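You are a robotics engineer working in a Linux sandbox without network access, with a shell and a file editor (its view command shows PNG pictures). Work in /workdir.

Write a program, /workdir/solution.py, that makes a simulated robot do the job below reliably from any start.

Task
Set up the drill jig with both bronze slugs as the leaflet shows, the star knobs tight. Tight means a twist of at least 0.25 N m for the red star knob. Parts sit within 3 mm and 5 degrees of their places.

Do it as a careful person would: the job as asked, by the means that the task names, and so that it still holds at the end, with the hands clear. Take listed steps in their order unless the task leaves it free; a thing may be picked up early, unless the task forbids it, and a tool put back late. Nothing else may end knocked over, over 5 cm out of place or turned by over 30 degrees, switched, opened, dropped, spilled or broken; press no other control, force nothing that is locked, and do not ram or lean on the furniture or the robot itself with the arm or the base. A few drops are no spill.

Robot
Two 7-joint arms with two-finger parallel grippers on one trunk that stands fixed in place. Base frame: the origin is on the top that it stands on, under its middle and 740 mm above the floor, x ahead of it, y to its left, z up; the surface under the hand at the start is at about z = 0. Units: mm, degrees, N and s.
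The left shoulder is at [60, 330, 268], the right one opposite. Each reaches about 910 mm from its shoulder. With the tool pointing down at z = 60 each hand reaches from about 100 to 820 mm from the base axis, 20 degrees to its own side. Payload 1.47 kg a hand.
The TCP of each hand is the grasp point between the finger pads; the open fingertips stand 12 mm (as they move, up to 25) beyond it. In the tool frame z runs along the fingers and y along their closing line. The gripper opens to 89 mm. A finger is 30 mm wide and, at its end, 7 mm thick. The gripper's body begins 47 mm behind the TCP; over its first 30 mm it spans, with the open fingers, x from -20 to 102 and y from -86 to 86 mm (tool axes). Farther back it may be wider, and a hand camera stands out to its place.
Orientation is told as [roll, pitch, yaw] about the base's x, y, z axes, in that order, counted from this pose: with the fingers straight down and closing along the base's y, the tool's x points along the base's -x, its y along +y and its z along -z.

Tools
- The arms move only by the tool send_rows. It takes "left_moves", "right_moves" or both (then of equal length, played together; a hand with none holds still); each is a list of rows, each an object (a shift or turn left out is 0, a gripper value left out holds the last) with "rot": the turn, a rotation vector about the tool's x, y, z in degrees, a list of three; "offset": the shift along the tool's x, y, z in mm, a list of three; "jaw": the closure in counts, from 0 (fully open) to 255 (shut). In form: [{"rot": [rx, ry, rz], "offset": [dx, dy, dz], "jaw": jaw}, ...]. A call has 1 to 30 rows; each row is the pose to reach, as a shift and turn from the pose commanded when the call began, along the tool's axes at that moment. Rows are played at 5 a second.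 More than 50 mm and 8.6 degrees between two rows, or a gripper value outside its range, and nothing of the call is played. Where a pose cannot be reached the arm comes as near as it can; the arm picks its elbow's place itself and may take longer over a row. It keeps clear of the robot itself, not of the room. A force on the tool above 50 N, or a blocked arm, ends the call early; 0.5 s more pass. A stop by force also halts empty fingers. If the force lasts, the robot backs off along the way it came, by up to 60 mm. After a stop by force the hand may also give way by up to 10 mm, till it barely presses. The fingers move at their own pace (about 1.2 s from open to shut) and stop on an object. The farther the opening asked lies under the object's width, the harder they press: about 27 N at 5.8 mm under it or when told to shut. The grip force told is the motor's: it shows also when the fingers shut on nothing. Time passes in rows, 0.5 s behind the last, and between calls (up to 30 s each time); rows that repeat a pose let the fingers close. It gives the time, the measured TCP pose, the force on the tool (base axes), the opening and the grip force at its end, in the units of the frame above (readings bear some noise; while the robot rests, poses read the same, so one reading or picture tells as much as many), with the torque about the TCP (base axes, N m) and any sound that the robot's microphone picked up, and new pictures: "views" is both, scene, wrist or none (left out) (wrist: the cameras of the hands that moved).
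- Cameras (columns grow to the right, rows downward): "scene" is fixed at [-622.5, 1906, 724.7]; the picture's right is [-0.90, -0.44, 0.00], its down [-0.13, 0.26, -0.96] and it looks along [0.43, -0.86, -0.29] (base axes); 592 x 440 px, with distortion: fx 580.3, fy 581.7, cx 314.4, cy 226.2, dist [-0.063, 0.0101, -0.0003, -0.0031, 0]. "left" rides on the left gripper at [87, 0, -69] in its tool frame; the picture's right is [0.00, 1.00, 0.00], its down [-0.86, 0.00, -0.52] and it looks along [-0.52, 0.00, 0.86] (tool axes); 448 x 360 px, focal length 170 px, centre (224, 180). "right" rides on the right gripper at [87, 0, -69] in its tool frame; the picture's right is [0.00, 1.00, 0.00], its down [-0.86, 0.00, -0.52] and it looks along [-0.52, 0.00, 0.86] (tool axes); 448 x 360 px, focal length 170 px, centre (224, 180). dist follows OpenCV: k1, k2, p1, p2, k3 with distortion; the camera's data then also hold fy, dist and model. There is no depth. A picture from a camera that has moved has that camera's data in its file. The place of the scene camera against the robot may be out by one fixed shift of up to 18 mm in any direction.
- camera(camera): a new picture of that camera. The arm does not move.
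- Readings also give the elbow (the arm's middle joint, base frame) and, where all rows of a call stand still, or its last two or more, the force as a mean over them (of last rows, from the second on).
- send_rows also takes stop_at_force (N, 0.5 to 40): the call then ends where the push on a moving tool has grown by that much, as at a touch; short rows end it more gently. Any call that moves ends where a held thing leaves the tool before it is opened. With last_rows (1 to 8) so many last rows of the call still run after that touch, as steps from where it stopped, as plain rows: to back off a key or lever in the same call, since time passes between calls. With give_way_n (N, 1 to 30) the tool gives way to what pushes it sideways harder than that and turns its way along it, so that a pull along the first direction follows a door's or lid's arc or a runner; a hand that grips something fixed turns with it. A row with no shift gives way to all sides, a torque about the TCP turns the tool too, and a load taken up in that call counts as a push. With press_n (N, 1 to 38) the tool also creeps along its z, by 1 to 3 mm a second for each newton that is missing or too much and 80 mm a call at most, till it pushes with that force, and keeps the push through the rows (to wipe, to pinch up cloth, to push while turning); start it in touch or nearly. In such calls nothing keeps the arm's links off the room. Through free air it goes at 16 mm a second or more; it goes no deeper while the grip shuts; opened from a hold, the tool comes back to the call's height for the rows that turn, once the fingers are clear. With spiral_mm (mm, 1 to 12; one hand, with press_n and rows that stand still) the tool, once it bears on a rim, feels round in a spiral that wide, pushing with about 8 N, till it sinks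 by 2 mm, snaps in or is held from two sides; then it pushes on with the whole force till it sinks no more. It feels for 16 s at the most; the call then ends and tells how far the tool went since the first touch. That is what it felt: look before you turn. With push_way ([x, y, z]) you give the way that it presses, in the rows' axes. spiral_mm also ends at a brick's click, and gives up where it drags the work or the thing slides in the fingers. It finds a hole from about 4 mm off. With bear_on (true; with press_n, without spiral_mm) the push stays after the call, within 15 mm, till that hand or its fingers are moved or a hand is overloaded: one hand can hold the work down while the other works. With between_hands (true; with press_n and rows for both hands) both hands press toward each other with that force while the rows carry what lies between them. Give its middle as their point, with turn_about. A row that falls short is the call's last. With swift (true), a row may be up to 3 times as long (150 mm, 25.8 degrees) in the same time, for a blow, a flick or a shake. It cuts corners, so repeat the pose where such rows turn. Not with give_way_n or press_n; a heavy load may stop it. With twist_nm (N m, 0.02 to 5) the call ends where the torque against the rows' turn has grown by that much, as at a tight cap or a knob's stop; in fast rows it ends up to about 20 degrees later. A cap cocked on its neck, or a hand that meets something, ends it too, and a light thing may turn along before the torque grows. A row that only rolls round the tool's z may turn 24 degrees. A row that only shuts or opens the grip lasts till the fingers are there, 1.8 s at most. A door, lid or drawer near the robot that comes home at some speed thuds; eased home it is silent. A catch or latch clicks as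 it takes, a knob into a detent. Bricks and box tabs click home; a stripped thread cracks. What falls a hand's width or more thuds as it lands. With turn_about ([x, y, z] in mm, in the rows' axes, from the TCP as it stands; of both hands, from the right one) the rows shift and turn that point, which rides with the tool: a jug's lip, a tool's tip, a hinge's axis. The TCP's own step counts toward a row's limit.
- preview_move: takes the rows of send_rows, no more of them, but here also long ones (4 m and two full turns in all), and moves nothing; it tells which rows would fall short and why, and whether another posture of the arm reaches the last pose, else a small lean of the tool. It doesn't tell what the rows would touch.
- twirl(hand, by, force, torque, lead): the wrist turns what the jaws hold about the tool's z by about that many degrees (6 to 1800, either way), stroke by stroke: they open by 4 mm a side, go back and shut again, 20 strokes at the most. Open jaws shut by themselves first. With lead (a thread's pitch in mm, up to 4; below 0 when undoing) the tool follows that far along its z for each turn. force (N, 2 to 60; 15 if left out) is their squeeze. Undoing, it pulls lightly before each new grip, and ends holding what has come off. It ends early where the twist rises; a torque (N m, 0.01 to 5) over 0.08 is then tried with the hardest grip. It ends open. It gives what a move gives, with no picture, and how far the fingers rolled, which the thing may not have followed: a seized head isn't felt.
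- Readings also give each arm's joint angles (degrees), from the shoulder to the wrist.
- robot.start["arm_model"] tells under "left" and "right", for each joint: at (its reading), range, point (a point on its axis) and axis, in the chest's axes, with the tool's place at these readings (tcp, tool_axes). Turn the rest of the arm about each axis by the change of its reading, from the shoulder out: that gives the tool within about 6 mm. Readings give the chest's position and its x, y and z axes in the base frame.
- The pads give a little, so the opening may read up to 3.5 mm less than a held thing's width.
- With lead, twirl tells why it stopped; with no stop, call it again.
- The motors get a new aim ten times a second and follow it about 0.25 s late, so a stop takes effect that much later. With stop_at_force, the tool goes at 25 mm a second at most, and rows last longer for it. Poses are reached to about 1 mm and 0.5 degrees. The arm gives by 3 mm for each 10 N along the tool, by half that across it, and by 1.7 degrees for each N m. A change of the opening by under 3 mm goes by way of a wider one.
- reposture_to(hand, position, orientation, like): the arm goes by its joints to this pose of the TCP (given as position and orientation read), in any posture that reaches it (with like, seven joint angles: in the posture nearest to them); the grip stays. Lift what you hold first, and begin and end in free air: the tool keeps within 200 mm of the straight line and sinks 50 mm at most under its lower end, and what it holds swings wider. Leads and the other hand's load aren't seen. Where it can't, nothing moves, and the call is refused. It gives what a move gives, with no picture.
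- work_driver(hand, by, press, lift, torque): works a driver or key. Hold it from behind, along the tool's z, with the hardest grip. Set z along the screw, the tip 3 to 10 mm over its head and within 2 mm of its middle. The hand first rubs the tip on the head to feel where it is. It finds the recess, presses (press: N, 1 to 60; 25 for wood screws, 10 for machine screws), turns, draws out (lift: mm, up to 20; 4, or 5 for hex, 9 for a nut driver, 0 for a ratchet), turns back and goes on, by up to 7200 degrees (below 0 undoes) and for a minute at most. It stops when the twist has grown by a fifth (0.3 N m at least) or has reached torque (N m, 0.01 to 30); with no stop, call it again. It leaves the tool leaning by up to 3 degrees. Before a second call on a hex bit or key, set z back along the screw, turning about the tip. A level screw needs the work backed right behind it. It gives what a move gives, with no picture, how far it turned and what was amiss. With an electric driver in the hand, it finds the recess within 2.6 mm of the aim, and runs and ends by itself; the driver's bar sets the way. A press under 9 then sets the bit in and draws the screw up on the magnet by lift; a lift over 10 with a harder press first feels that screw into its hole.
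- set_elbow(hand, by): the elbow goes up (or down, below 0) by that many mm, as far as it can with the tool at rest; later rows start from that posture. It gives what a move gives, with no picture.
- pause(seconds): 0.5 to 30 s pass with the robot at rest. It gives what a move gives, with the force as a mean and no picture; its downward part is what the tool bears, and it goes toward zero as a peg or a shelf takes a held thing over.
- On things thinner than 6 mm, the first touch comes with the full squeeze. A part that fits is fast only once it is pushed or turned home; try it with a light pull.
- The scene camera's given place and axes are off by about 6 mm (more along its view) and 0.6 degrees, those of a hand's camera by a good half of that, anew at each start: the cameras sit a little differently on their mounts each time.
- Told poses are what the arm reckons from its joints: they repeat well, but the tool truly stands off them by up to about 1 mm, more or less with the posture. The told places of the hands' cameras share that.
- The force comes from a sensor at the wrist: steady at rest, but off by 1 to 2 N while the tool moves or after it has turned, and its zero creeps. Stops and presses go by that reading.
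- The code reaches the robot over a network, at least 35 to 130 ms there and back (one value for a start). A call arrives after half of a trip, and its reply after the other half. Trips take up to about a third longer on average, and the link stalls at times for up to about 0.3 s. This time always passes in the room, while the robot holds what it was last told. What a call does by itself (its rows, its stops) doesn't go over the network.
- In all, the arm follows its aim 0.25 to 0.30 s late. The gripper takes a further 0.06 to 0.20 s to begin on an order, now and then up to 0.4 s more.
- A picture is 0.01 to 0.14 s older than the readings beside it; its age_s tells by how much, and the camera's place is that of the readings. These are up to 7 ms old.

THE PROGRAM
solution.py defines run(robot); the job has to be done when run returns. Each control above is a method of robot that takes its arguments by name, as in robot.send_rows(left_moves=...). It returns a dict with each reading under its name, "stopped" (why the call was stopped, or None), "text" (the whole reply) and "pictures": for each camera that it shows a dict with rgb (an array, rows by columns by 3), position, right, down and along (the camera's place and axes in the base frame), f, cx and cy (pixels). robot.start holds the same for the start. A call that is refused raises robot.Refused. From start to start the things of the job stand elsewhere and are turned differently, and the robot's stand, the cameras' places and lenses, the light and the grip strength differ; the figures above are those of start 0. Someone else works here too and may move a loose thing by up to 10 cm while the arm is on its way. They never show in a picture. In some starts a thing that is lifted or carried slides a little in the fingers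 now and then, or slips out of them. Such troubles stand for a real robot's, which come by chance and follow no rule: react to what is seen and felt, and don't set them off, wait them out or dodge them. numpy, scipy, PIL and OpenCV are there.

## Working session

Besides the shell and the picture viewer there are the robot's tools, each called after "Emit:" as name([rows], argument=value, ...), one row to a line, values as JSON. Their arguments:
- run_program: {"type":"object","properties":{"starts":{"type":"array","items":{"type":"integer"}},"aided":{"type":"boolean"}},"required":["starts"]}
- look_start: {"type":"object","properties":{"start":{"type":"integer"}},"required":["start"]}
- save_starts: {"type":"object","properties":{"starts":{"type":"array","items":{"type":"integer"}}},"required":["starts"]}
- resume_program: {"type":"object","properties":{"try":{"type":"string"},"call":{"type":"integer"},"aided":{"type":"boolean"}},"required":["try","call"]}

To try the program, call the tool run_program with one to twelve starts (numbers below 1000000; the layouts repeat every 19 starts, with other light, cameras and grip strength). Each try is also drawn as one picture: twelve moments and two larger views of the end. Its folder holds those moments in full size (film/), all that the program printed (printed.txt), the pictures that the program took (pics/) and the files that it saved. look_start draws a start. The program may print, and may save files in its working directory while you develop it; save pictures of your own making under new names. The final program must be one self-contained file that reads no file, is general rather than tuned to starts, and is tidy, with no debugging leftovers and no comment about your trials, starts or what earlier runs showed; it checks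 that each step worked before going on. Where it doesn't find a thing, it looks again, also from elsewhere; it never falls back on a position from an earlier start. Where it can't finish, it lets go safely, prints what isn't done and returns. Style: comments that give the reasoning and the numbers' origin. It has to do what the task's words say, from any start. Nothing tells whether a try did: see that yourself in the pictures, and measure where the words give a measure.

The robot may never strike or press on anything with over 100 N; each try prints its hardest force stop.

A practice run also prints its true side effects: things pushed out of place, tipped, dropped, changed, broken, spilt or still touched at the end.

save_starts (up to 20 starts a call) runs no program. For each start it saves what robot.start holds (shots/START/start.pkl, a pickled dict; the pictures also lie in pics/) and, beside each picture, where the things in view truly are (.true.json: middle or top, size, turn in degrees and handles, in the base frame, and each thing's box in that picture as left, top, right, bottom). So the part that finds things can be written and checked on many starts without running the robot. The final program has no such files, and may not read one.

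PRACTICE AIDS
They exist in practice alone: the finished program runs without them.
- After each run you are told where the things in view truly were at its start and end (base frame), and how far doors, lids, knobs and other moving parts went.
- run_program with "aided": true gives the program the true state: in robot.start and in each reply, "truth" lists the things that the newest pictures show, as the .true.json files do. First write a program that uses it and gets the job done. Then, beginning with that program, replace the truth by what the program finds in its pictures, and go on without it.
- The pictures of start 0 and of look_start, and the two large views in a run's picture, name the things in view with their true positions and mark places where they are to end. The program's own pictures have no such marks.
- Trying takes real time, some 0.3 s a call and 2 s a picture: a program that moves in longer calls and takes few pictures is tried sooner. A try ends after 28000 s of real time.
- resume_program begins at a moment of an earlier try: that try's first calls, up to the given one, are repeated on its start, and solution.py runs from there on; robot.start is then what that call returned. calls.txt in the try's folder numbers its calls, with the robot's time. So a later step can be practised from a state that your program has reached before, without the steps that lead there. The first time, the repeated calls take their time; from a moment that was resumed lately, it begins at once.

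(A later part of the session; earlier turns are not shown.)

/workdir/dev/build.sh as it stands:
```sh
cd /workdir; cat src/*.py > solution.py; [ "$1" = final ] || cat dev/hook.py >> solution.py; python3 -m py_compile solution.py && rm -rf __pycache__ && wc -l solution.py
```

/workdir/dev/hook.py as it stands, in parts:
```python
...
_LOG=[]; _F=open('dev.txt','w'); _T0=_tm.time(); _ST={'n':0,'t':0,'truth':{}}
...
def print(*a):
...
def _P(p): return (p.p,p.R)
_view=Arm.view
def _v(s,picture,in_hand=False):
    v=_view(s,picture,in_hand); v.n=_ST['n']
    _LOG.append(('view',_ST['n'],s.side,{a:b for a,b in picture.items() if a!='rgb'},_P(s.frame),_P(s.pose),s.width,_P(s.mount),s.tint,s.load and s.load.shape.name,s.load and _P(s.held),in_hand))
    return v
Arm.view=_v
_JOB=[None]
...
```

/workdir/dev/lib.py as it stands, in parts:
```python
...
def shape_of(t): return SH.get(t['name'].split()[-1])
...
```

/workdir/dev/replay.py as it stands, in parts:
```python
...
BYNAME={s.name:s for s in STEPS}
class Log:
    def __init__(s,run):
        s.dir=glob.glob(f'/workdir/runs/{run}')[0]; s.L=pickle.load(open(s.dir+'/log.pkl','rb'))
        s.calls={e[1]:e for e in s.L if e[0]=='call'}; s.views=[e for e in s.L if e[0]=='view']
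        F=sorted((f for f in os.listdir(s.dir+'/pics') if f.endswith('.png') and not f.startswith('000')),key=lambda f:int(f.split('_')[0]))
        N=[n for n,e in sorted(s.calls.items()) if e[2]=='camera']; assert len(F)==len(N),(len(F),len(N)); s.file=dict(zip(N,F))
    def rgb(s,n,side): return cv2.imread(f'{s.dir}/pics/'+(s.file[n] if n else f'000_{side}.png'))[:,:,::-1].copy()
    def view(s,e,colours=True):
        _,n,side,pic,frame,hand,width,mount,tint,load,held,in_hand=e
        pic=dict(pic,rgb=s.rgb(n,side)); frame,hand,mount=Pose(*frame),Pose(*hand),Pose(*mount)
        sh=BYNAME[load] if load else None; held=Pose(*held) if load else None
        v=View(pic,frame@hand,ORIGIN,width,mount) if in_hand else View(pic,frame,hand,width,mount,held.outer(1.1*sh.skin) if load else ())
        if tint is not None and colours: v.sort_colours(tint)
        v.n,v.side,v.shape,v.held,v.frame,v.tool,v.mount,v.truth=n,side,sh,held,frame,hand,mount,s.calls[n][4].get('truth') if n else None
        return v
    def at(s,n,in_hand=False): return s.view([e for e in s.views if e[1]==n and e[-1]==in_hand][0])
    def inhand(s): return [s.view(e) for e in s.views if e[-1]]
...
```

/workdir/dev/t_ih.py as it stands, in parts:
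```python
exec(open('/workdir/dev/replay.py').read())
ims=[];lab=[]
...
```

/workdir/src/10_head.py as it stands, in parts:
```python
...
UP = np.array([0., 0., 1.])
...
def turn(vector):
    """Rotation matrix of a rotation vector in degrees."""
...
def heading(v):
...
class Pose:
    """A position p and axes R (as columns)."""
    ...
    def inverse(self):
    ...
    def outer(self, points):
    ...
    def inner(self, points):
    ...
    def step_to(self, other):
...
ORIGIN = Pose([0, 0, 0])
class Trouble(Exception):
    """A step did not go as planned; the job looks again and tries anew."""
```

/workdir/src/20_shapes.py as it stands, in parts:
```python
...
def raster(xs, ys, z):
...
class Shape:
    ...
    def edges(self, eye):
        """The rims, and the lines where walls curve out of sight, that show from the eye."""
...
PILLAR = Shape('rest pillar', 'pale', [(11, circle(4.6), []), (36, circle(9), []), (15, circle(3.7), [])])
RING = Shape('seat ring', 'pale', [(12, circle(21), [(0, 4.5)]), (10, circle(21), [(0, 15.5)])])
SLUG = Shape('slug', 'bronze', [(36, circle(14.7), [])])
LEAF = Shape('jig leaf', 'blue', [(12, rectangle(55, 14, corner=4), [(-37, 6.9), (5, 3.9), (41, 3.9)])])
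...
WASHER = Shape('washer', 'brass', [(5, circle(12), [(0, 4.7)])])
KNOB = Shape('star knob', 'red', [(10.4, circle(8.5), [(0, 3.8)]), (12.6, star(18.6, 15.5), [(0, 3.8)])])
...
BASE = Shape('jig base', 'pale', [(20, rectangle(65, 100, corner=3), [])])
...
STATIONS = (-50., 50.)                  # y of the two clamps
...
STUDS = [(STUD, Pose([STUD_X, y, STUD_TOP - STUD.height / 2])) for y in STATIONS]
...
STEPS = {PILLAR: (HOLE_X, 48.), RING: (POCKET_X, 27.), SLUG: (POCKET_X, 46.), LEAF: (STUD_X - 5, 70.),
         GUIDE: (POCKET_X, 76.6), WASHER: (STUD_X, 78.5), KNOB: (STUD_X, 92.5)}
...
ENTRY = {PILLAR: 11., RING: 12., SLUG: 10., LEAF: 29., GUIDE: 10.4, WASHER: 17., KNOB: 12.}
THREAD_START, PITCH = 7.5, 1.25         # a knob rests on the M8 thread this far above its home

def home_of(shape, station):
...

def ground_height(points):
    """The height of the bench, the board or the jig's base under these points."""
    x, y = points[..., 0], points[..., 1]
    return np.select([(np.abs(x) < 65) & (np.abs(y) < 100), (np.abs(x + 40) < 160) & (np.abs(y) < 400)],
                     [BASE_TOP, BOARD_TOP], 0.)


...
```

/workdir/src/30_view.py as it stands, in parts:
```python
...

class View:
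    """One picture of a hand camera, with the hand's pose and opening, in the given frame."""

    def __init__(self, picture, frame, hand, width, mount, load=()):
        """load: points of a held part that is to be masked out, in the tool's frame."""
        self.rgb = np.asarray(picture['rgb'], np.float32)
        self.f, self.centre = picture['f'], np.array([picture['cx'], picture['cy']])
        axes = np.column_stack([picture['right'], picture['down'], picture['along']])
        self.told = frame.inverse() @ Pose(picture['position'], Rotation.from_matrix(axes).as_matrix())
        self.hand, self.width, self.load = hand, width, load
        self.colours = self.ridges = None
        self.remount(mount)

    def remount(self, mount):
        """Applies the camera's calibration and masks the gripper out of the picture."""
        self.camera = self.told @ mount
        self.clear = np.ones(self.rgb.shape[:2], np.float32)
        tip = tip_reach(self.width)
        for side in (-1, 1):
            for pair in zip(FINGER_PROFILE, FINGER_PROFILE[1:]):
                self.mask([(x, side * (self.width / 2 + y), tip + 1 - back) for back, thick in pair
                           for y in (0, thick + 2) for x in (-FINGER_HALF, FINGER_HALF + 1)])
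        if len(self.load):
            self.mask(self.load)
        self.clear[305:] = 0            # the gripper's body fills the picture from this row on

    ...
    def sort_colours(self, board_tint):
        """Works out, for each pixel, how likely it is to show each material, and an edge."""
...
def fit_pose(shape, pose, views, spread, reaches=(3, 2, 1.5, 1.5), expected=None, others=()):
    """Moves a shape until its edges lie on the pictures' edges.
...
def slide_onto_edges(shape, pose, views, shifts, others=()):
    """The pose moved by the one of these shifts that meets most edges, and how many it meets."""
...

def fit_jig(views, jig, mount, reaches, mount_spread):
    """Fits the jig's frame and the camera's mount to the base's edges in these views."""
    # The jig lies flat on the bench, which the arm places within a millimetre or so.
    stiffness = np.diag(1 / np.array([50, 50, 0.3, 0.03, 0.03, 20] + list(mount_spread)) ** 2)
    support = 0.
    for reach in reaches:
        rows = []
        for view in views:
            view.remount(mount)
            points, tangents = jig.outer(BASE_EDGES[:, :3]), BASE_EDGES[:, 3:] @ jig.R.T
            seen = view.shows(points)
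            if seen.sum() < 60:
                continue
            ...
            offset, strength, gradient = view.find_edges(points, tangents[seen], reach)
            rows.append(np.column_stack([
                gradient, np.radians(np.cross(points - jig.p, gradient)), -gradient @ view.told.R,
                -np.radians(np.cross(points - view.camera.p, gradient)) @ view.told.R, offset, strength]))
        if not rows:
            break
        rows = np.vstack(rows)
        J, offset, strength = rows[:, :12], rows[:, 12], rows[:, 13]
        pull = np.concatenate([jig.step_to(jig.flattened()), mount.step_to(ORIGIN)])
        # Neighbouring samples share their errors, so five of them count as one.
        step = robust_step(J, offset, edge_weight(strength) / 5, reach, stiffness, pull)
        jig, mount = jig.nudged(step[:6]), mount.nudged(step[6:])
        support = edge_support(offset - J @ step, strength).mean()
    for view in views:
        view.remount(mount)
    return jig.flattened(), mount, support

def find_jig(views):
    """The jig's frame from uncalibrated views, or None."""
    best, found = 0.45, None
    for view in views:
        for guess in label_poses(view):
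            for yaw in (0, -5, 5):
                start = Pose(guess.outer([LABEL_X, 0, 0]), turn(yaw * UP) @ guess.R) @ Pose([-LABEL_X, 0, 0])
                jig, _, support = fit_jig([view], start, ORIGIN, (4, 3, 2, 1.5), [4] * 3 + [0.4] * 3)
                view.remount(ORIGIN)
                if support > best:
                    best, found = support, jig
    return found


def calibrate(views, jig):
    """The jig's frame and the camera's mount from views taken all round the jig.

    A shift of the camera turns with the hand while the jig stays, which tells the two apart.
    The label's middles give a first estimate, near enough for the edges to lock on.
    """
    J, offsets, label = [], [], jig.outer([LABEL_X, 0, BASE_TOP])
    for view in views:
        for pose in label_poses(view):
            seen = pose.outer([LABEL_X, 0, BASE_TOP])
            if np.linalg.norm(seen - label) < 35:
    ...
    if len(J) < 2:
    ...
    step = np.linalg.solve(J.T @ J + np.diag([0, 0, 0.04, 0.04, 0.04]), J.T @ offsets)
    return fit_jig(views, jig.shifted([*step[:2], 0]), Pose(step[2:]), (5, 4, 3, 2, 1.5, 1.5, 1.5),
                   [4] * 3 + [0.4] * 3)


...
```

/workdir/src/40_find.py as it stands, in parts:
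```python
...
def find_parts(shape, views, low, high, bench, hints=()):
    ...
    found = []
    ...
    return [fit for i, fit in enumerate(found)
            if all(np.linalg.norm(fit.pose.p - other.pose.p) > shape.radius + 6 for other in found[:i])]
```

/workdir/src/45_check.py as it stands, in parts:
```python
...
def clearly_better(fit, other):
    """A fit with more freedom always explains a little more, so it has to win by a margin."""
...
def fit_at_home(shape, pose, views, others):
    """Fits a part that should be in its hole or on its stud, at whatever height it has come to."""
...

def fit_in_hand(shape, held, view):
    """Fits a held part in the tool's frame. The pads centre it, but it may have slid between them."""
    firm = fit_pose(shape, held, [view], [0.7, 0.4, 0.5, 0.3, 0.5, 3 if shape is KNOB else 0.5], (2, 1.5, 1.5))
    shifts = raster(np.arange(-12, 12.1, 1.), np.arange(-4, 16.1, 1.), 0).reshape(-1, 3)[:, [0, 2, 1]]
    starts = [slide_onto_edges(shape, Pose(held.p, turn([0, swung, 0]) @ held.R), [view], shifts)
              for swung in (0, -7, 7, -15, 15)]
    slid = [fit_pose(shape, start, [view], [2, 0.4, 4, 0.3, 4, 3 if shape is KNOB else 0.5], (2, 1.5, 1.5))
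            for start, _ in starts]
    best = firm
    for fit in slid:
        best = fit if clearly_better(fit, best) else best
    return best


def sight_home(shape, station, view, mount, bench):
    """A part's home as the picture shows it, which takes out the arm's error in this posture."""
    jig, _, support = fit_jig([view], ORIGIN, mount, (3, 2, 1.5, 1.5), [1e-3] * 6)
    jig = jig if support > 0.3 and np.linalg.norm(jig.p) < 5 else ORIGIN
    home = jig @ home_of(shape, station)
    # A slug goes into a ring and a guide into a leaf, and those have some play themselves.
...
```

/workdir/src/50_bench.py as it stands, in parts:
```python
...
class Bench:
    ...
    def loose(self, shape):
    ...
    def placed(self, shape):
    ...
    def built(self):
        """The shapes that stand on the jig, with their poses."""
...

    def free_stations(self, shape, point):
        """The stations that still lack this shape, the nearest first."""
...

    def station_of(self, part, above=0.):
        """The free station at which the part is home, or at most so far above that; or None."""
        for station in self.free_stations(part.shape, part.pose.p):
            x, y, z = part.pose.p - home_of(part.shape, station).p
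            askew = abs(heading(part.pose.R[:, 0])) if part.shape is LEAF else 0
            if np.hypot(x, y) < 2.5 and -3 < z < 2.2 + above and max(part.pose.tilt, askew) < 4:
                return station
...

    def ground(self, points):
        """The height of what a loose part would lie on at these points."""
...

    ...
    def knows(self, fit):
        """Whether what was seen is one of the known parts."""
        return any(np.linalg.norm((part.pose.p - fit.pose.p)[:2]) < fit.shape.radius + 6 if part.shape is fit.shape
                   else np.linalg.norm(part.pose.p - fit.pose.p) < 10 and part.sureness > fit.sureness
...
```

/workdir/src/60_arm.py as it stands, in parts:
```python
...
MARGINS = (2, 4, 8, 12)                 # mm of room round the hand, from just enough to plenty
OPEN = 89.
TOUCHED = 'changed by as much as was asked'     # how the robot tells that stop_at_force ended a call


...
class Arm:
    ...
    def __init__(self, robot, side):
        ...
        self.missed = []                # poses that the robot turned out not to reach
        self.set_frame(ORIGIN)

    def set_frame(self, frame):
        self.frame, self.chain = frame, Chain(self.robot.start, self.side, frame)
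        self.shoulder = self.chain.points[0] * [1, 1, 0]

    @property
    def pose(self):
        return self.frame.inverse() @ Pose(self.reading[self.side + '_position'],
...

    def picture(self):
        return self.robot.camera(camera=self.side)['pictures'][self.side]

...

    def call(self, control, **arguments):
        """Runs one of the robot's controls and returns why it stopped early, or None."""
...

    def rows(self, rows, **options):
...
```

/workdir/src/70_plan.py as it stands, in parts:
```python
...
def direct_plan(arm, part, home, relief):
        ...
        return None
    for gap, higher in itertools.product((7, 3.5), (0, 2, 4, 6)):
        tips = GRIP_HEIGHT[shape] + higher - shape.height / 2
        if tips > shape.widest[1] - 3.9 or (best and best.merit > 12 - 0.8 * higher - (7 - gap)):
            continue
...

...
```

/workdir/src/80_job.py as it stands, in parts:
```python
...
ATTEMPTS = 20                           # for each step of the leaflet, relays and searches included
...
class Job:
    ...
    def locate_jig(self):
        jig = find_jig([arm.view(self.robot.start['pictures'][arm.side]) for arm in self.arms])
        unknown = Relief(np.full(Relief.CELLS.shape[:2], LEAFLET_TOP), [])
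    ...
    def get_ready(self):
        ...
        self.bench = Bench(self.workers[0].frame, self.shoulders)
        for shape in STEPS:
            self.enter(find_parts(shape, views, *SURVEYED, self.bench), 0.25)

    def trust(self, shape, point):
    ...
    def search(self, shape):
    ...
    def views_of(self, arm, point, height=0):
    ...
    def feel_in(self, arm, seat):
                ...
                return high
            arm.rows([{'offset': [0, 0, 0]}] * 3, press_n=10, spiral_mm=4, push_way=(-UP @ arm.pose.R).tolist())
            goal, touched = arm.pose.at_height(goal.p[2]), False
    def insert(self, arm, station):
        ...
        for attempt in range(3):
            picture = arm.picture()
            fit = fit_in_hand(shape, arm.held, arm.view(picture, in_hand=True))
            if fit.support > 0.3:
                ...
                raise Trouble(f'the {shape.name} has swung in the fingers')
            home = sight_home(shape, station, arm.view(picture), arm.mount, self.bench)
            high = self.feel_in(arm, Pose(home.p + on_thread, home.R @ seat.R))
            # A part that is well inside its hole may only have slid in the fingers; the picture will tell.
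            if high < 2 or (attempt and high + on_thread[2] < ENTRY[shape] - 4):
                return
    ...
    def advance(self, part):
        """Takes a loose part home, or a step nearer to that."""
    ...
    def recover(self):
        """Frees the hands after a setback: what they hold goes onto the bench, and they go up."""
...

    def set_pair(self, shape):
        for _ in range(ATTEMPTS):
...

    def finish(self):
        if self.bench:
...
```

```bash
cd /workdir && python3 - <<'E'
s=open('src/30_view.py').read()
old=s[s.index("class View:"):s.index("    def remount")]
new='''class View:
    """One picture of a hand camera, with the hand's pose and opening."""

    def __init__(self, picture, hand, width, eye, mount, load=()):
        """eye: the camera's told pose in the tool's frame; load: points of a held part, to be masked out."""
        self.rgb = np.asarray(picture['rgb'], np.float32)
        self.f, self.centre = picture['f'], np.array([picture['cx'], picture['cy']])
        self.hand, self.told, self.width, self.load = hand, hand @ eye, width, load
        self.colours = self.ridges = None
        self.remount(mount)

'''
s=s.replace(old,new)
s=s.replace('''def fit_jig(views, jig, mount, reaches, mount_spread):
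    """Fits the jig's frame and the camera's mount to the base's edges in these views."""
    # The jig lies flat on the bench, which the arm places within a millimetre or so.
    stiffness = np.diag(1 / np.array([50, 50, 0.3, 0.03, 0.03, 20] + list(mount_spread)) ** 2)
''','''def fit_jig(views, jig, mount, reaches, calibrated=False):
    """Fits the jig's frame, and the camera's mount unless it is known, to the base's edges."""
    # The jig lies flat on the bench; a hand camera is some 4 mm and 0.4 degrees off its told pose.
    usual, mount_spread = (mount, [1e-3] * 6) if calibrated else (ORIGIN, [4] * 3 + [0.4] * 3)
    stiffness = np.diag(1 / np.array([50, 50, 0.3, 0.03, 0.03, 20] + mount_spread) ** 2)
''')
s=s.replace("mount.step_to(ORIGIN)])","mount.step_to(usual)])")
s=s.replace("(4, 3, 2, 1.5), [4] * 3 + [0.4] * 3)","(4, 3, 2, 1.5))")
s=s.replace("""(5, 4, 3, 2, 1.5, 1.5, 1.5),
                   [4] * 3 + [0.4] * 3)""","(5, 4, 3, 2, 1.5, 1.5, 1.5))")
open('src/30_view.py','w').write(s)
s=open('src/45_check.py').read()
s=s.replace("(3, 2, 1.5, 1.5), [1e-3] * 6)","(3, 2, 1.5, 1.5), calibrated=True)")
open('src/45_check.py','w').write(s)
s=open('src/60_arm.py').read()
old=s[s.index("    def picture(self):"):s.index("    def call(self")]
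new='''    def view(self, in_hand=False):
        """The last reading's picture, in the jig's frame with the load masked out, or in the tool's frame."""
        load = self.held.outer(1.1 * self.load.shape.skin) if self.load and not in_hand else ()
        view = View(self.reading['pictures'][self.side], ORIGIN if in_hand else self.pose, self.width,
                    self.eye, self.mount, load)
        if self.tint is not None:
            view.sort_colours(self.tint)
        return view

    def look(self):
        self.rows([STILL], views='wrist')       # a still row gives the picture along with the tool's pose
        return self.view()

'''
s=s.replace(old,new)
s=s.replace("""        self.set_frame(ORIGIN)

""","""        self.set_frame(ORIGIN)
        # A camera's told pose is off by a shift that doesn't turn with the hand. So it is read only
        # once, calibrated in the tool's frame, and from then on follows from the tool's pose.
        told = robot.start['pictures'][side]
        axes = Rotation.from_matrix(np.column_stack([told['right'], told['down'], told['along']])).as_matrix()
        self.eye = self.pose.inverse() @ Pose(told['position'], axes)

""",1)
s=s.replace("OPEN = 89.\n","OPEN = 89.\nSTILL = {'offset': [0, 0, 0]}\n")
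open('src/60_arm.py','w').write(s)
s=open('src/80_job.py').read()
s=s.replace("[arm.view(self.robot.start['pictures'][arm.side]) for arm in self.arms]","[arm.view() for arm in self.arms]")
s=s.replace("""            picture = arm.picture()
            fit = fit_in_hand(shape, arm.held, arm.view(picture, in_hand=True))""","""            view = arm.look()
            fit = fit_in_hand(shape, arm.held, arm.view(in_hand=True))""")
s=s.replace("arm.view(picture), arm.mount","view, arm.mount").replace("[{'offset': [0, 0, 0]}] * 3","[STILL] * 3")
open('src/80_job.py','w').write(s)

s=open('dev/hook.py').read()
old=s[s.index("def _v(s"):s.index("Arm.view=_v")]
new='''def _v(s,in_hand=False):
    v=_view(s,in_hand); v.n=_ST['n']; picture=s.reading['pictures'][s.side]
    _LOG.append(('view',_ST['n'],s.side,dict({a:b for a,b in picture.items() if a!='rgb'},eye=_P(s.eye)),_P(s.frame),_P(s.pose),s.width,_P(s.mount),s.tint,s.load and s.load.shape.name,s.load and _P(s.held),in_hand))
    return v
'''
s=s.replace(old,new)
open('dev/hook.py','w').write(s)

s=open('dev/replay.py').read()
s=s.replace("if e[2]=='camera']","if e[2]=='camera' or e[3].get('views')]")
old=s[s.index("        v=View(pic,frame@hand"):s.index("        if tint is not None")]
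new='''        eye=Pose(*pic['eye']) if 'eye' in pic else s.recal(side)[0]
        if 'eye' not in pic and n>s.lastcal[side]:
            _,new,mount=s.recal(side); hand=new.inverse()@frame@hand; frame=new
        v=View(pic,ORIGIN if in_hand else hand,width,eye,mount,held.outer(1.1*sh.skin) if load and not in_hand else ())
'''
s=s.replace(old,new)
s=s.replace("    def at(s,n","""    def recal(s,side):
        if not hasattr(s,'cal'): s.cal={}; s.lastcal={}
        if side not in s.cal:
            E=[e for e in s.views if e[2]==side]; pic=E[0][3]
            eye=Pose(*E[0][5]).inverse()@Pose(pic['position'],Rotation.from_matrix(np.column_stack([pic['right'],pic['down'],pic['along']])).as_matrix())
            V=[View(dict(e[3],rgb=s.rgb(e[1],side)),Pose(*e[5]),e[6],eye,ORIGIN) for e in E[1:5]]
            jig,mount,sup=calibrate(V,ORIGIN); s.cal[side]=(eye,Pose(*E[1][4])@jig,mount); s.lastcal[side]=E[4][1]
            print('recal',side,s.cal[side][1].p,round(sup,2))
        return s.cal[side]
    def at(s,n""")
s+='''
def true_of(v,shape,near):
    T=[t for t in v.truth or [] if shape_of(t) is shape]
    return min(T,key=lambda t:np.linalg.norm(v.frame.outer(near)-t['centre'])) if T else None
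'''
open('dev/replay.py','w').write(s)
E
cat > dev/t_ih2.py <<'E'
exec(open('/workdir/dev/replay.py').read())
for run in sys.argv[1:]:
    g=Log(run); last=-9
    for v in g.inhand():
        if v.n-last<12: continue
        last=v.n
        t=true_of(v,v.shape,(v.tool@v.held).p); true=(v.frame@v.tool).inner(t['centre'])-v.held.p
        firm=fit_pose(v.shape,v.held,[v],[0.7,0.4,0.5,0.3,0.5,0.5],(2,1.5,1.5)); f=fit_in_hand(v.shape,v.held,v)
        print(v.n,v.side[0],v.shape.name[-6:],'true',true.round(1),t['tilt'],'firm',(firm.pose.p-v.held.p).round(1),f'{firm.support:.2f} {firm.explained:.0f}','best',v.held.step_to(f.pose)[[0,1,2,4]].round(1),f'{f.support:.2f} {f.explained:.0f}')
E
python3 dev/t_ih2.py 010_start39 010_start41
```

```text
recal right [410.22  30.37   0.  ] 0.78
recal left [410.15  30.44   0.  ] 0.67
88 r pillar true [1.2 0.3 1.1] 0 firm [0.6 0.3 0.3] 0.60 22 best [ 0.3  0.3  1.6 -0.4] 0.77 36
114 r pillar true [0.2 0.1 0.9] 1 firm [0.6 0.3 0.3] 0.62 23 best [ 0.1  0.3  1.4 -0.7] 0.75 34
149 l t ring true [-0.6  0.2 -1.5] 1 firm [-1.1  0.4 -0.4] 0.58 45 best [-3.   0.6  1.  -0.2] 0.70 67
172 l t ring true [-1.2  0.4 -0.2] 0 firm [-0.6  0.5 -0.2] 0.62 53 best [-3.6  0.7  2.6 -1.7] 0.76 79
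194 l slug true [-0.9  0.5 -0.3] 0 firm [-0.8  0.5 -0.4] 0.68 31 best [-3.2  0.8  1.3 -0.4] 0.96 50
217 l slug true [-1.4 -0.2 -0.4] 0 firm [-0.3  0.3 -0.2] 0.49 13 best [-3.1  0.8  1.7  0.1] 0.87 43
241 l g leaf true [-1.6  1.   0.6] 2 firm [-0.7  0.7 -0.1] 0.74 68 best [-0.7  0.7 -0.1  0. ] 0.74 68
265 l g leaf true [-0.8 -0.1  0.5] 1 firm [-0.6  0.7  0.4] 0.71 65 best [-0.6  0.7  0.4  0.4] 0.71 65
recal right [409.64 -69.98   0.  ] 0.78
recal left [409.99 -69.35   0.  ] 0.72
90 r pillar true [3.2 0.4 0. ] 0 firm [ 0.7 -0.2  0.3] 0.51 15 best [ 2.6  0.  -0.8 -1.3] 0.72 32
119 r pillar true [-0.   0.4  0.3] 1 firm [-0.2  0.1 -0.1] 0.71 35 best [-0.2  0.1 -0.1 -0.2] 0.71 35
161 r pillar true [-0.6  0.5 -0.2] 1 firm [ 0.  -0.1 -0. ] 0.70 35 best [ 0.  -0.1 -0.  -0.2] 0.70 35
245 r pillar true [ 3.1 -0.4 -0.7] 0 firm [ 0.7 -0.1  0.2] 0.58 23 best [ 0.7 -0.1  0.2  0.2] 0.58 23
280 l t ring true [ 1.4 -0.1  1.1] 0 firm [ 0.4 -0.   0.5] 0.62 55 best [-1.1 -0.2  2.9 -1.3] 0.80 89
369 r t ring true [ 2.3 -0.4 -1.2] 0 firm [ 1.  -0.   0.6] 0.66 60 best [ 0.8 -0.1  1.5 -1.4] 0.75 77
391 r slug true [ 1.7 -0.3  0.7] 0 firm [ 0.7 -0.1  0.3] 0.81 35 best [ 0.7 -0.1  0.3  0.2] 0.81 35
413 r slug true [ 1.1  0.4 -0. ] 1 firm [ 0.2 -0.1  0.2] 0.85 46 best [ 0.2 -0.1  0.2  0.2] 0.85 46
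438 r g leaf true [-0.9 -0.1  0. ] 1 firm [-0.8  0.  -0.3] 0.73 72 best [-0.8  0.  -0.3 -0.5] 0.73 72
471 l g leaf true [ 2.3 -0.6  4.6] 2 firm [-0.3 -0.4 -0. ] 0.31 -4 best [ 1.1 -0.1  4.5 -1.1] 0.90 103
497 l  guide true [1.9 0.4 0.2] 1 firm [ 0.6 -0.1  0.2] 0.62 19 best [-2.  -0.1  4.   1.6] 0.73 28
525 r  guide true [-1.6  0.5  0.4] 0 firm [-0.1  0.   0. ] 0.52 13 best [-3.2 -0.2  2.5  2. ] 0.70 26
553 r  guide true [ 0.5  0.1 -0.6] 0 firm [-0.4 -0.1 -0.1] 0.58 18 best [-3.6 -0.1  3.3 -4. ] 0.68 27
650 r  guide true [ 2.1 -0.1  0.4] 0 firm [ 1.  -0.1  0.3] 0.60 20 best [ 1.  -0.1  0.3 -0. ] 0.60 20
669 r washer true [ 1.   0.1 -0. ] 0 firm [ 0.4 -0.1  0.4] 0.91 39 best [ 0.4 -0.1  0.4  0.1] 0.91 39
700 r washer true [ 1.6 -0.3 -2.6] 29 firm [-0.2 -0.  -0.1] 0.42 6 best [ -0.   -0.1  -2.2 -17.5] 0.66 22
728 r washer true [ 1.4  0.2 -4.1] 33 firm [0.1 0.1 0. ] 0.38 3 best [ -1.1  -0.1  -2.5 -15.6] 0.67 27
773 l washer true [1.9 0.5 0.3] 0 firm [ 0.7 -0.   0.5] 0.81 31 best [ 0.7 -0.   0.5  0. ] 0.81 31
906 r washer true [ 0.7  0.1 -0.9] 1 firm [-0.2 -0.   0.1] 0.91 39 best [-0.2 -0.   0.1  0.1] 0.91 39
```

```bash
cd /workdir && python3 - <<'E'
s=open('src/45_check.py').read()
old=s[s.index("def fit_in_hand"):s.index("def sight_home")]
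new='''def fit_in_hand(shape, held, view):
    """Fits a held part in the tool's frame. The pads centre it, but it may have slid between them.

    One camera can't tell how far along its line of sight a small part is. So a slide is taken to go
    the way that the weight pulls; only the long leaf shows a shift across the fingers as well.
    """
    spin = 3 if shape is KNOB else 0.5
    best = firm = fit_pose(shape, held, [view], [0.6, 0.3, 0.5, 0.3, 0.5, spin], (2, 1.5, 1.5))
    across = np.arange(-12, 12.1) if shape is LEAF else [0.]
    shifts = raster(across, np.arange(-4, 20.1, 0.7), 0).reshape(-1, 3)[:, [0, 2, 1]]
    for swung in (0, -7, 7, -15, 15):
        start = slide_onto_edges(shape, Pose(held.p, turn([0, swung, 0]) @ held.R), [view], shifts)[0]
        fit = fit_pose(shape, start, [view], [2 if shape is LEAF else 0.2, 0.3, 4, 0.3, 2, spin], (2, 1.5, 1.5))
        if clearly_better(fit, best) and np.linalg.norm(firm.pose.step_to(fit.pose) / [1, 1, 1, 2, 2, 9]) > 2:
            best = fit
    return best


'''
s=s.replace(old,new)
open('src/45_check.py','w').write(s)

s=open('src/50_bench.py').read()
s=s.replace("< fit.shape.radius + 6 if part.shape","< 18 if part.shape")
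s=s.replace('''    def free_stations(self''','''    def exposed(self):
        """The parts on the jig that no later part holds down."""
        return [part for part in self.parts if part.station is not None
                and part.station not in self.placed(HELD_DOWN_BY.get(part.shape))]

    def free_stations(self''')
old=s[s.index("    def station_of("):s.index("    def ground(self")]
new='''    def station_of(self, part, above=0.):
        """The free station at which the part is home, or at most so far above that; or None."""
        return next((station for station in self.free_stations(part.shape, part.pose.p)
                     if is_home(part.shape, part.pose, station, above)), None)

'''
s=s.replace(old,new)
open('src/50_bench.py','w').write(s)

s=open('src/20_shapes.py').read()
s=s.replace('''def ground_height(points):''','''def is_home(shape, pose, station, above=0.):
    """Within the task's 3 mm and 5 degrees, less what a picture may be off."""
    x, y, z = pose.p - home_of(shape, station).p
    askew = abs(heading(pose.R[:, 0])) if shape is LEAF else 0
    return np.hypot(x, y) < 2.5 and -3 < z < 2.2 + above and max(pose.tilt, askew) < 4


def ground_height(points):''')
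s=s.replace("THREAD_START, PITCH","HELD_DOWN_BY = {PILLAR: LEAF, RING: SLUG, SLUG: LEAF, LEAF: WASHER, WASHER: KNOB}\nTHREAD_START, PITCH",1)
open('src/20_shapes.py','w').write(s)

s=open('src/40_find.py').read()
s=s.replace("> shape.radius + 6 for other in found[:i])","> min(shape.radius + 6, 25) for other in found[:i])")
open('src/40_find.py','w').write(s)

s=open('src/70_plan.py').read()
s=s.replace("itertools.product((7, 3.5), (0, 2, 4, 6))","itertools.product((7, 3.5), (0, 0.8, 2, 4, 6))").replace("shape.widest[1] - 3.9 or","shape.widest[1] - 2.2 or")
open('src/70_plan.py','w').write(s)

s=open('src/80_job.py').read()
s=s.replace("if high < 2 or (attempt and high + on_thread[2] < ENTRY[shape] - 4):","if high < 2 or (attempt and high < min(ENTRY[shape] - on_thread[2] - 4, 8)):")
old=s[s.index("    def set_pair(self"):s.index("    def finish(self")]
new='''    def review(self):
        """A mishap may have knocked other parts out; those no longer seen at home count as loose."""
        views = self.views_of(self.workers[0], 60 * UP, 10) if self.bench.exposed() else []
        for part in self.bench.exposed() if views else ():
            others = [(shape, pose) for shape, pose in self.bench.built() if pose is not part.pose]
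            fit = fit_at_home(part.shape, home_of(part.shape, part.station), views, others)
            if part.shape is not KNOB and (fit.support < 0.4 or not is_home(part.shape, fit.pose, part.station)):
                part.station = None

    def next_shape(self):
        return next((shape for shape in STEPS if len(self.bench.placed(shape)) < len(STATIONS)), None)

    def assemble(self):
        attempts = dict.fromkeys(STEPS, ATTEMPTS)
        while shape := self.next_shape():
            part = next(iter(self.bench.loose(shape)), None)
            attempts[shape] -= 1 if part else 3             # a whole survey is worth three attempts
            if attempts[shape] < 0:
                raise Trouble(f'a {shape.name} could not be set')
            try:
                self.advance(part) if part else self.search(shape)
            except Trouble as trouble:
                print(f'Setback: {trouble}.')
                at_jig = part and np.linalg.norm(self.workers[0].pose.p[:2]) < 150 and part in self.bench.parts
                if part:
                    part.setbacks += 1
                self.recover()
                if at_jig:
                    with contextlib.suppress(Trouble):
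                        self.review()

'''
s=s.replace(old,new)
s=s.replace("""        for shape in STEPS:
            job.set_pair(shape)
""","""        job.assemble()
""")
open('src/80_job.py','w').write(s)
E
cat > dev/t_home.py <<'E'
exec(open('/workdir/dev/replay.py').read())
import re
for run in sys.argv[1:]:
    g=Log(run); IH=[e for e in g.views if e[-1]]
    for l in open(g.dir+'/dev.txt'):
        m=re.match(r'\[(\d+) .*athome 1',l)
        if not m: continue
        n=int(m[1]); e=[e for e in IH if e[1]<n][-1]; sh=BYNAME[e[9]]; v=g.at(n); st=50*np.sign(v.tool.p[1])
        order=list(STEPS); others=[(BASE,Pose([0,0,18]))]+STUDS+[(o,home_of(o,st)) for o in order[:order.index(sh)]]
        f=fit_at_home(sh,home_of(sh,st),[v],others); t=true_of(v,sh,f.pose.p)
        h=g.at(e[1]); j,_,sup=fit_jig([h],ORIGIN,h.mount,(3,2,1.5,1.5),True)
        print(n,sh.name[-6:],'true',(v.frame.inner(t['centre'])-home_of(sh,st).p).round(1),t['tilt'],'fit',(f.pose.p-home_of(sh,st).p).round(1),f'{f.support:.2f}','jig',j.p[:2].round(1),f'{sup:.2f}')
E
python3 dev/t_ih2.py 010_start39 010_start41 | awk -F'best' '{print $1 "best" $2}' | sed -E 's/firm \[[^]]*\]//' ; python3 dev/t_home.py 010_start39 010_start41
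```

```text
recal right [410.22  30.37   0.  ] 0.78best
recal left [410.15  30.44   0.  ] 0.67best
88 r pillar true [1.2 0.3 1.1] 0  0.60 22 best [0.5 0.2 0.4 0. ] 0.57 19
114 r pillar true [0.2 0.1 0.9] 1  0.62 23 best [ 0.4  0.3  0.3 -0.1] 0.60 21
149 l t ring true [-0.6  0.2 -1.5] 1  0.58 45 best [-0.8  0.3 -0.6  0. ] 0.53 36
172 l t ring true [-1.2  0.4 -0.2] 0  0.62 53 best [-0.4  0.3 -0.3  0. ] 0.59 47
194 l slug true [-0.9  0.5 -0.3] 0  0.68 31 best [-0.   0.6 -1.2 -8. ] 0.69 31
217 l slug true [-1.4 -0.2 -0.4] 0  0.49 13 best [-0.   0.6 -0.7 -7.6] 0.62 25
241 l g leaf true [-1.6  1.   0.6] 2  0.74 68 best [-0.5  0.5 -0.3  0.1] 0.68 59
265 l g leaf true [-0.8 -0.1  0.5] 1  0.71 65 best [-0.5  0.6  0.3  0.5] 0.68 60
recal right [409.64 -69.98   0.  ] 0.78best
recal left [409.99 -69.35   0.  ] 0.72best
90 r pillar true [3.2 0.4 0. ] 0  0.51 15 best [ 0.6 -0.1  0.3  0.1] 0.50 14
119 r pillar true [-0.   0.4  0.3] 1  0.71 35 best [-0.2  0.1 -0.1 -0.2] 0.72 35
161 r pillar true [-0.6  0.5 -0.2] 1  0.70 35 best [ 0.  -0.  -0.  -0.2] 0.69 35
245 r pillar true [ 3.1 -0.4 -0.7] 0  0.58 23 best [ 0.5 -0.   0.2  0.1] 0.52 18
280 l t ring true [ 1.4 -0.1  1.1] 0  0.62 55 best [ 0.4 -0.   0.5 -0.1] 0.62 54
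369 r t ring true [ 2.3 -0.4 -1.2] 0  0.66 60 best [ 0.1 -0.1  2.2 -1.7] 0.75 77
391 r slug true [ 1.7 -0.3  0.7] 0  0.81 35 best [ 0.6 -0.1  0.4  0.2] 0.82 36
413 r slug true [ 1.1  0.4 -0. ] 1  0.85 46 best [ 0.1 -0.1  0.3  0.2] 0.85 47
438 r g leaf true [-0.9 -0.1  0. ] 1  0.73 72 best [-0.7  0.  -0.3 -0.5] 0.72 70
471 l g leaf true [ 2.3 -0.6  4.6] 2  0.31 -4 best [ 1.1 -0.1  4.5 -1.1] 0.90 104
497 l  guide true [1.9 0.4 0.2] 1  0.62 19 best [ 0.5 -0.   0.2 -0. ] 0.61 19
525 r  guide true [-1.6  0.5  0.4] 0  0.52 13 best [-0.1  0.  -0.  -0. ] 0.52 13
553 r  guide true [ 0.5  0.1 -0.6] 0  0.58 18 best [-0.3 -0.  -0.   0. ] 0.57 17
650 r  guide true [ 2.1 -0.1  0.4] 0  0.60 20 best [ 0.  -0.2  2.4  1.4] 0.70 28
669 r washer true [ 1.   0.1 -0. ] 0  0.91 39 best [ 0.4 -0.   0.4  0.1] 0.91 39
700 r washer true [ 1.6 -0.3 -2.6] 29  0.42 6 best [  0.   -0.1  -2.4 -15.5] 0.63 20
728 r washer true [ 1.4  0.2 -4.1] 33  0.38 3 best [ -0.   -0.1  -3.5 -15.1] 0.65 25
773 l washer true [1.9 0.5 0.3] 0  0.81 31 best [ 0.6 -0.   0.5  0. ] 0.82 32
906 r washer true [ 0.7  0.1 -0.9] 1  0.91 39 best [-0.2 -0.   0.1  0.1] 0.91 39
recal right [410.22  30.37   0.  ] 0.78
98 pillar true [-0.   0.8 -0. ] 0 fit [-0.1  0.1 -0.1] 0.81 jig [0.3 0.2] 0.74
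124 pillar true [-0.4 -0.2 -0. ] 0 fit [-0.1  0.1  0.3] 0.76 jig [0.2 0.1] 0.76
recal left [410.15  30.44   0.  ] 0.67
156 t ring true [-0.  -0.5 -0. ] 0 fit [-0.5 -0.6 -0.8] 0.67 jig [-0.3 -0.5] 0.58
182 t ring true [-0.3 -0.5 -0. ] 0 fit [-0.5 -0.4 -1.2] 0.76 jig [-0.7  0.1] 0.67
204 slug true [-0.3 -0.5 -0. ] 0 fit [-0.3 -0.4 -0.6] 0.73 jig [-0.8  0.1] 0.70
227 slug true [-0.   0.5 -0. ] 0 fit [-0.1  0.2 -0.1] 0.73 jig [-0.2 -0.7] 0.60
251 g leaf true [-0.  -1.4 -0. ] 0 fit [-0.3 -1.5 -0.7] 0.73 jig [0.3 0.1] 0.61
285 g leaf true [  1.9 -51.4 -36. ] 180 fit [-0.  -0.2 -3.2] 0.20 jig [ 0.2 -0.1] 0.48
recal right [409.64 -69.98   0.  ] 0.78
97 pillar true [14.4  1.1 11. ] 0 fit [ 0.2 -0.4 -2.6] 0.55 jig [ 0.  -0.1] 0.75
139 pillar true [ 65.5 -18.8 -31. ] 90 fit [-0.   0.1  3.7] 0.28 jig [0.2 0. ] 0.74
170 pillar true [0.4 0.1 0. ] 0 fit [-0.1  0.3 -0. ] 0.71 jig [0.4 0.4] 0.75
255 pillar true [0.3 0.1 0. ] 0 fit [-0.1 -0.3 -0.3] 0.75 jig [ 0.  -0.1] 0.76
recal left [409.99 -69.35   0.  ] 0.72
290 t ring true [ 1.  -0.6  0. ] 0 fit [-0.2  0.2 -2. ] 0.73 jig [ 0.2 -0.1] 0.67
379 t ring true [ 0.3 -0.1  0. ] 0 fit [-0.  -0.3 -0.9] 0.79 jig [-0.2 -0.5] 0.67
401 slug true [ 0.3 -0.1  0. ] 0 fit [ 0.1 -0.2 -0.4] 0.71 jig [-0.  -0.3] 0.69
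423 slug true [ 1.4 -0.1  0. ] 0 fit [ 0.3 -0.6 -0.9] 0.81 jig [ 0.4 -0.6] 0.64
448 g leaf true [0.4 1.  0. ] 0 fit [0.1 0.3 0. ] 0.78 jig [-0.   0.1] 0.64
484 g leaf true [ 0.  -1.7  0. ] 0 fit [ 1.2 -0.9  0.5] 0.91 jig [0.7 0.1] 0.56
504  guide true [ 0.  -0.6 -0.6] 0 fit [-0.   0.1  0.1] 0.78 jig [0.1 0.1] 0.55
532  guide true [10.4  3.9 10.4] 0 fit [-0.  -0.1 -2.7] 0.49 jig [ 0.1 -0.3] 0.58
560  guide true [ 0.4 -2.1 -0.6] 0 fit [ 0.  -0.1 -1. ] 0.35 jig [-0. -0.] 0.52
657  guide true [ 9.4  2.9 10.4] 0 fit [-0.  -0.1 -1.5] 0.55 jig [ 0.5 -0.8] 0.58
679 washer true [12.3  5.   7.5] 47 fit [ 0.1 -0.2 -4. ] 0.39 jig [0.7 0. ] 0.62
707 washer true [12.3  4.   7.5] 48 fit [ 0.1 -0.1 -4.1] 0.33 jig [ 0.5 -0. ] 0.62
735 washer true [13.3  1.   8.5] 51 fit [ 0.  -0.1 -3.9] 0.43 jig [0.1 0.3] 0.57
786 washer true [ 1.  -0.7 -0.5] 0 fit [ 0.8  0.2 -0.3] 0.82 jig [0.1 0.2] 0.62
916 washer true [15.3  6.  -0.5] 0 fit [ 0.1 -0.1 13.4] 0.20 jig [ 0.1 -0. ] 0.63
```

```bash
cd /workdir; ls src dev runs; wc -l src/*.py; cat dev/build.sh
```

```text
dev:
base.py
build.sh
cal.pkl
collect.py
colstats.py
dims.py
hook.py
kin.py
lib.py
measure.py
mkcache.py
mktruth.py
ortho.py
replay.py
t_cal.py
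t_dbg.py
t_dbg2.py
t_f.py
t_find.py
t_find2.py
t_home.py
t_ih.py
t_ih2.py
t_jig.py
t_plan.py
tools.py
tp.sh
truth.pkl

runs:
002_start1
003_start0
004_start0
005_start0
005_start10
006_start10
007_start10
008_start20
008_start21
008_start22
008_start23
008_start24
008_start25
008_start26
008_start27
008_start28
009_start30
009_start31
009_start32
009_start33
009_start34
009_start35
009_start36
009_start37
010_start39
010_start41

src:
10_head.py
20_shapes.py
30_view.py
40_find.py
45_check.py
50_bench.py
60_arm.py
70_plan.py
80_job.py
  104 src/10_head.py
  199 src/20_shapes.py
  288 src/30_view.py
  121 src/40_find.py
   50 src/45_check.py
  124 src/50_bench.py
  276 src/60_arm.py
  219 src/70_plan.py
  358 src/80_job.py
 1739 total
cd /workdir; cat src/*.py > solution.py; [ "$1" = final ] || cat dev/hook.py >> solution.py; python3 -m py_compile solution.py && rm -rf __pycache__ && wc -l solution.py
```

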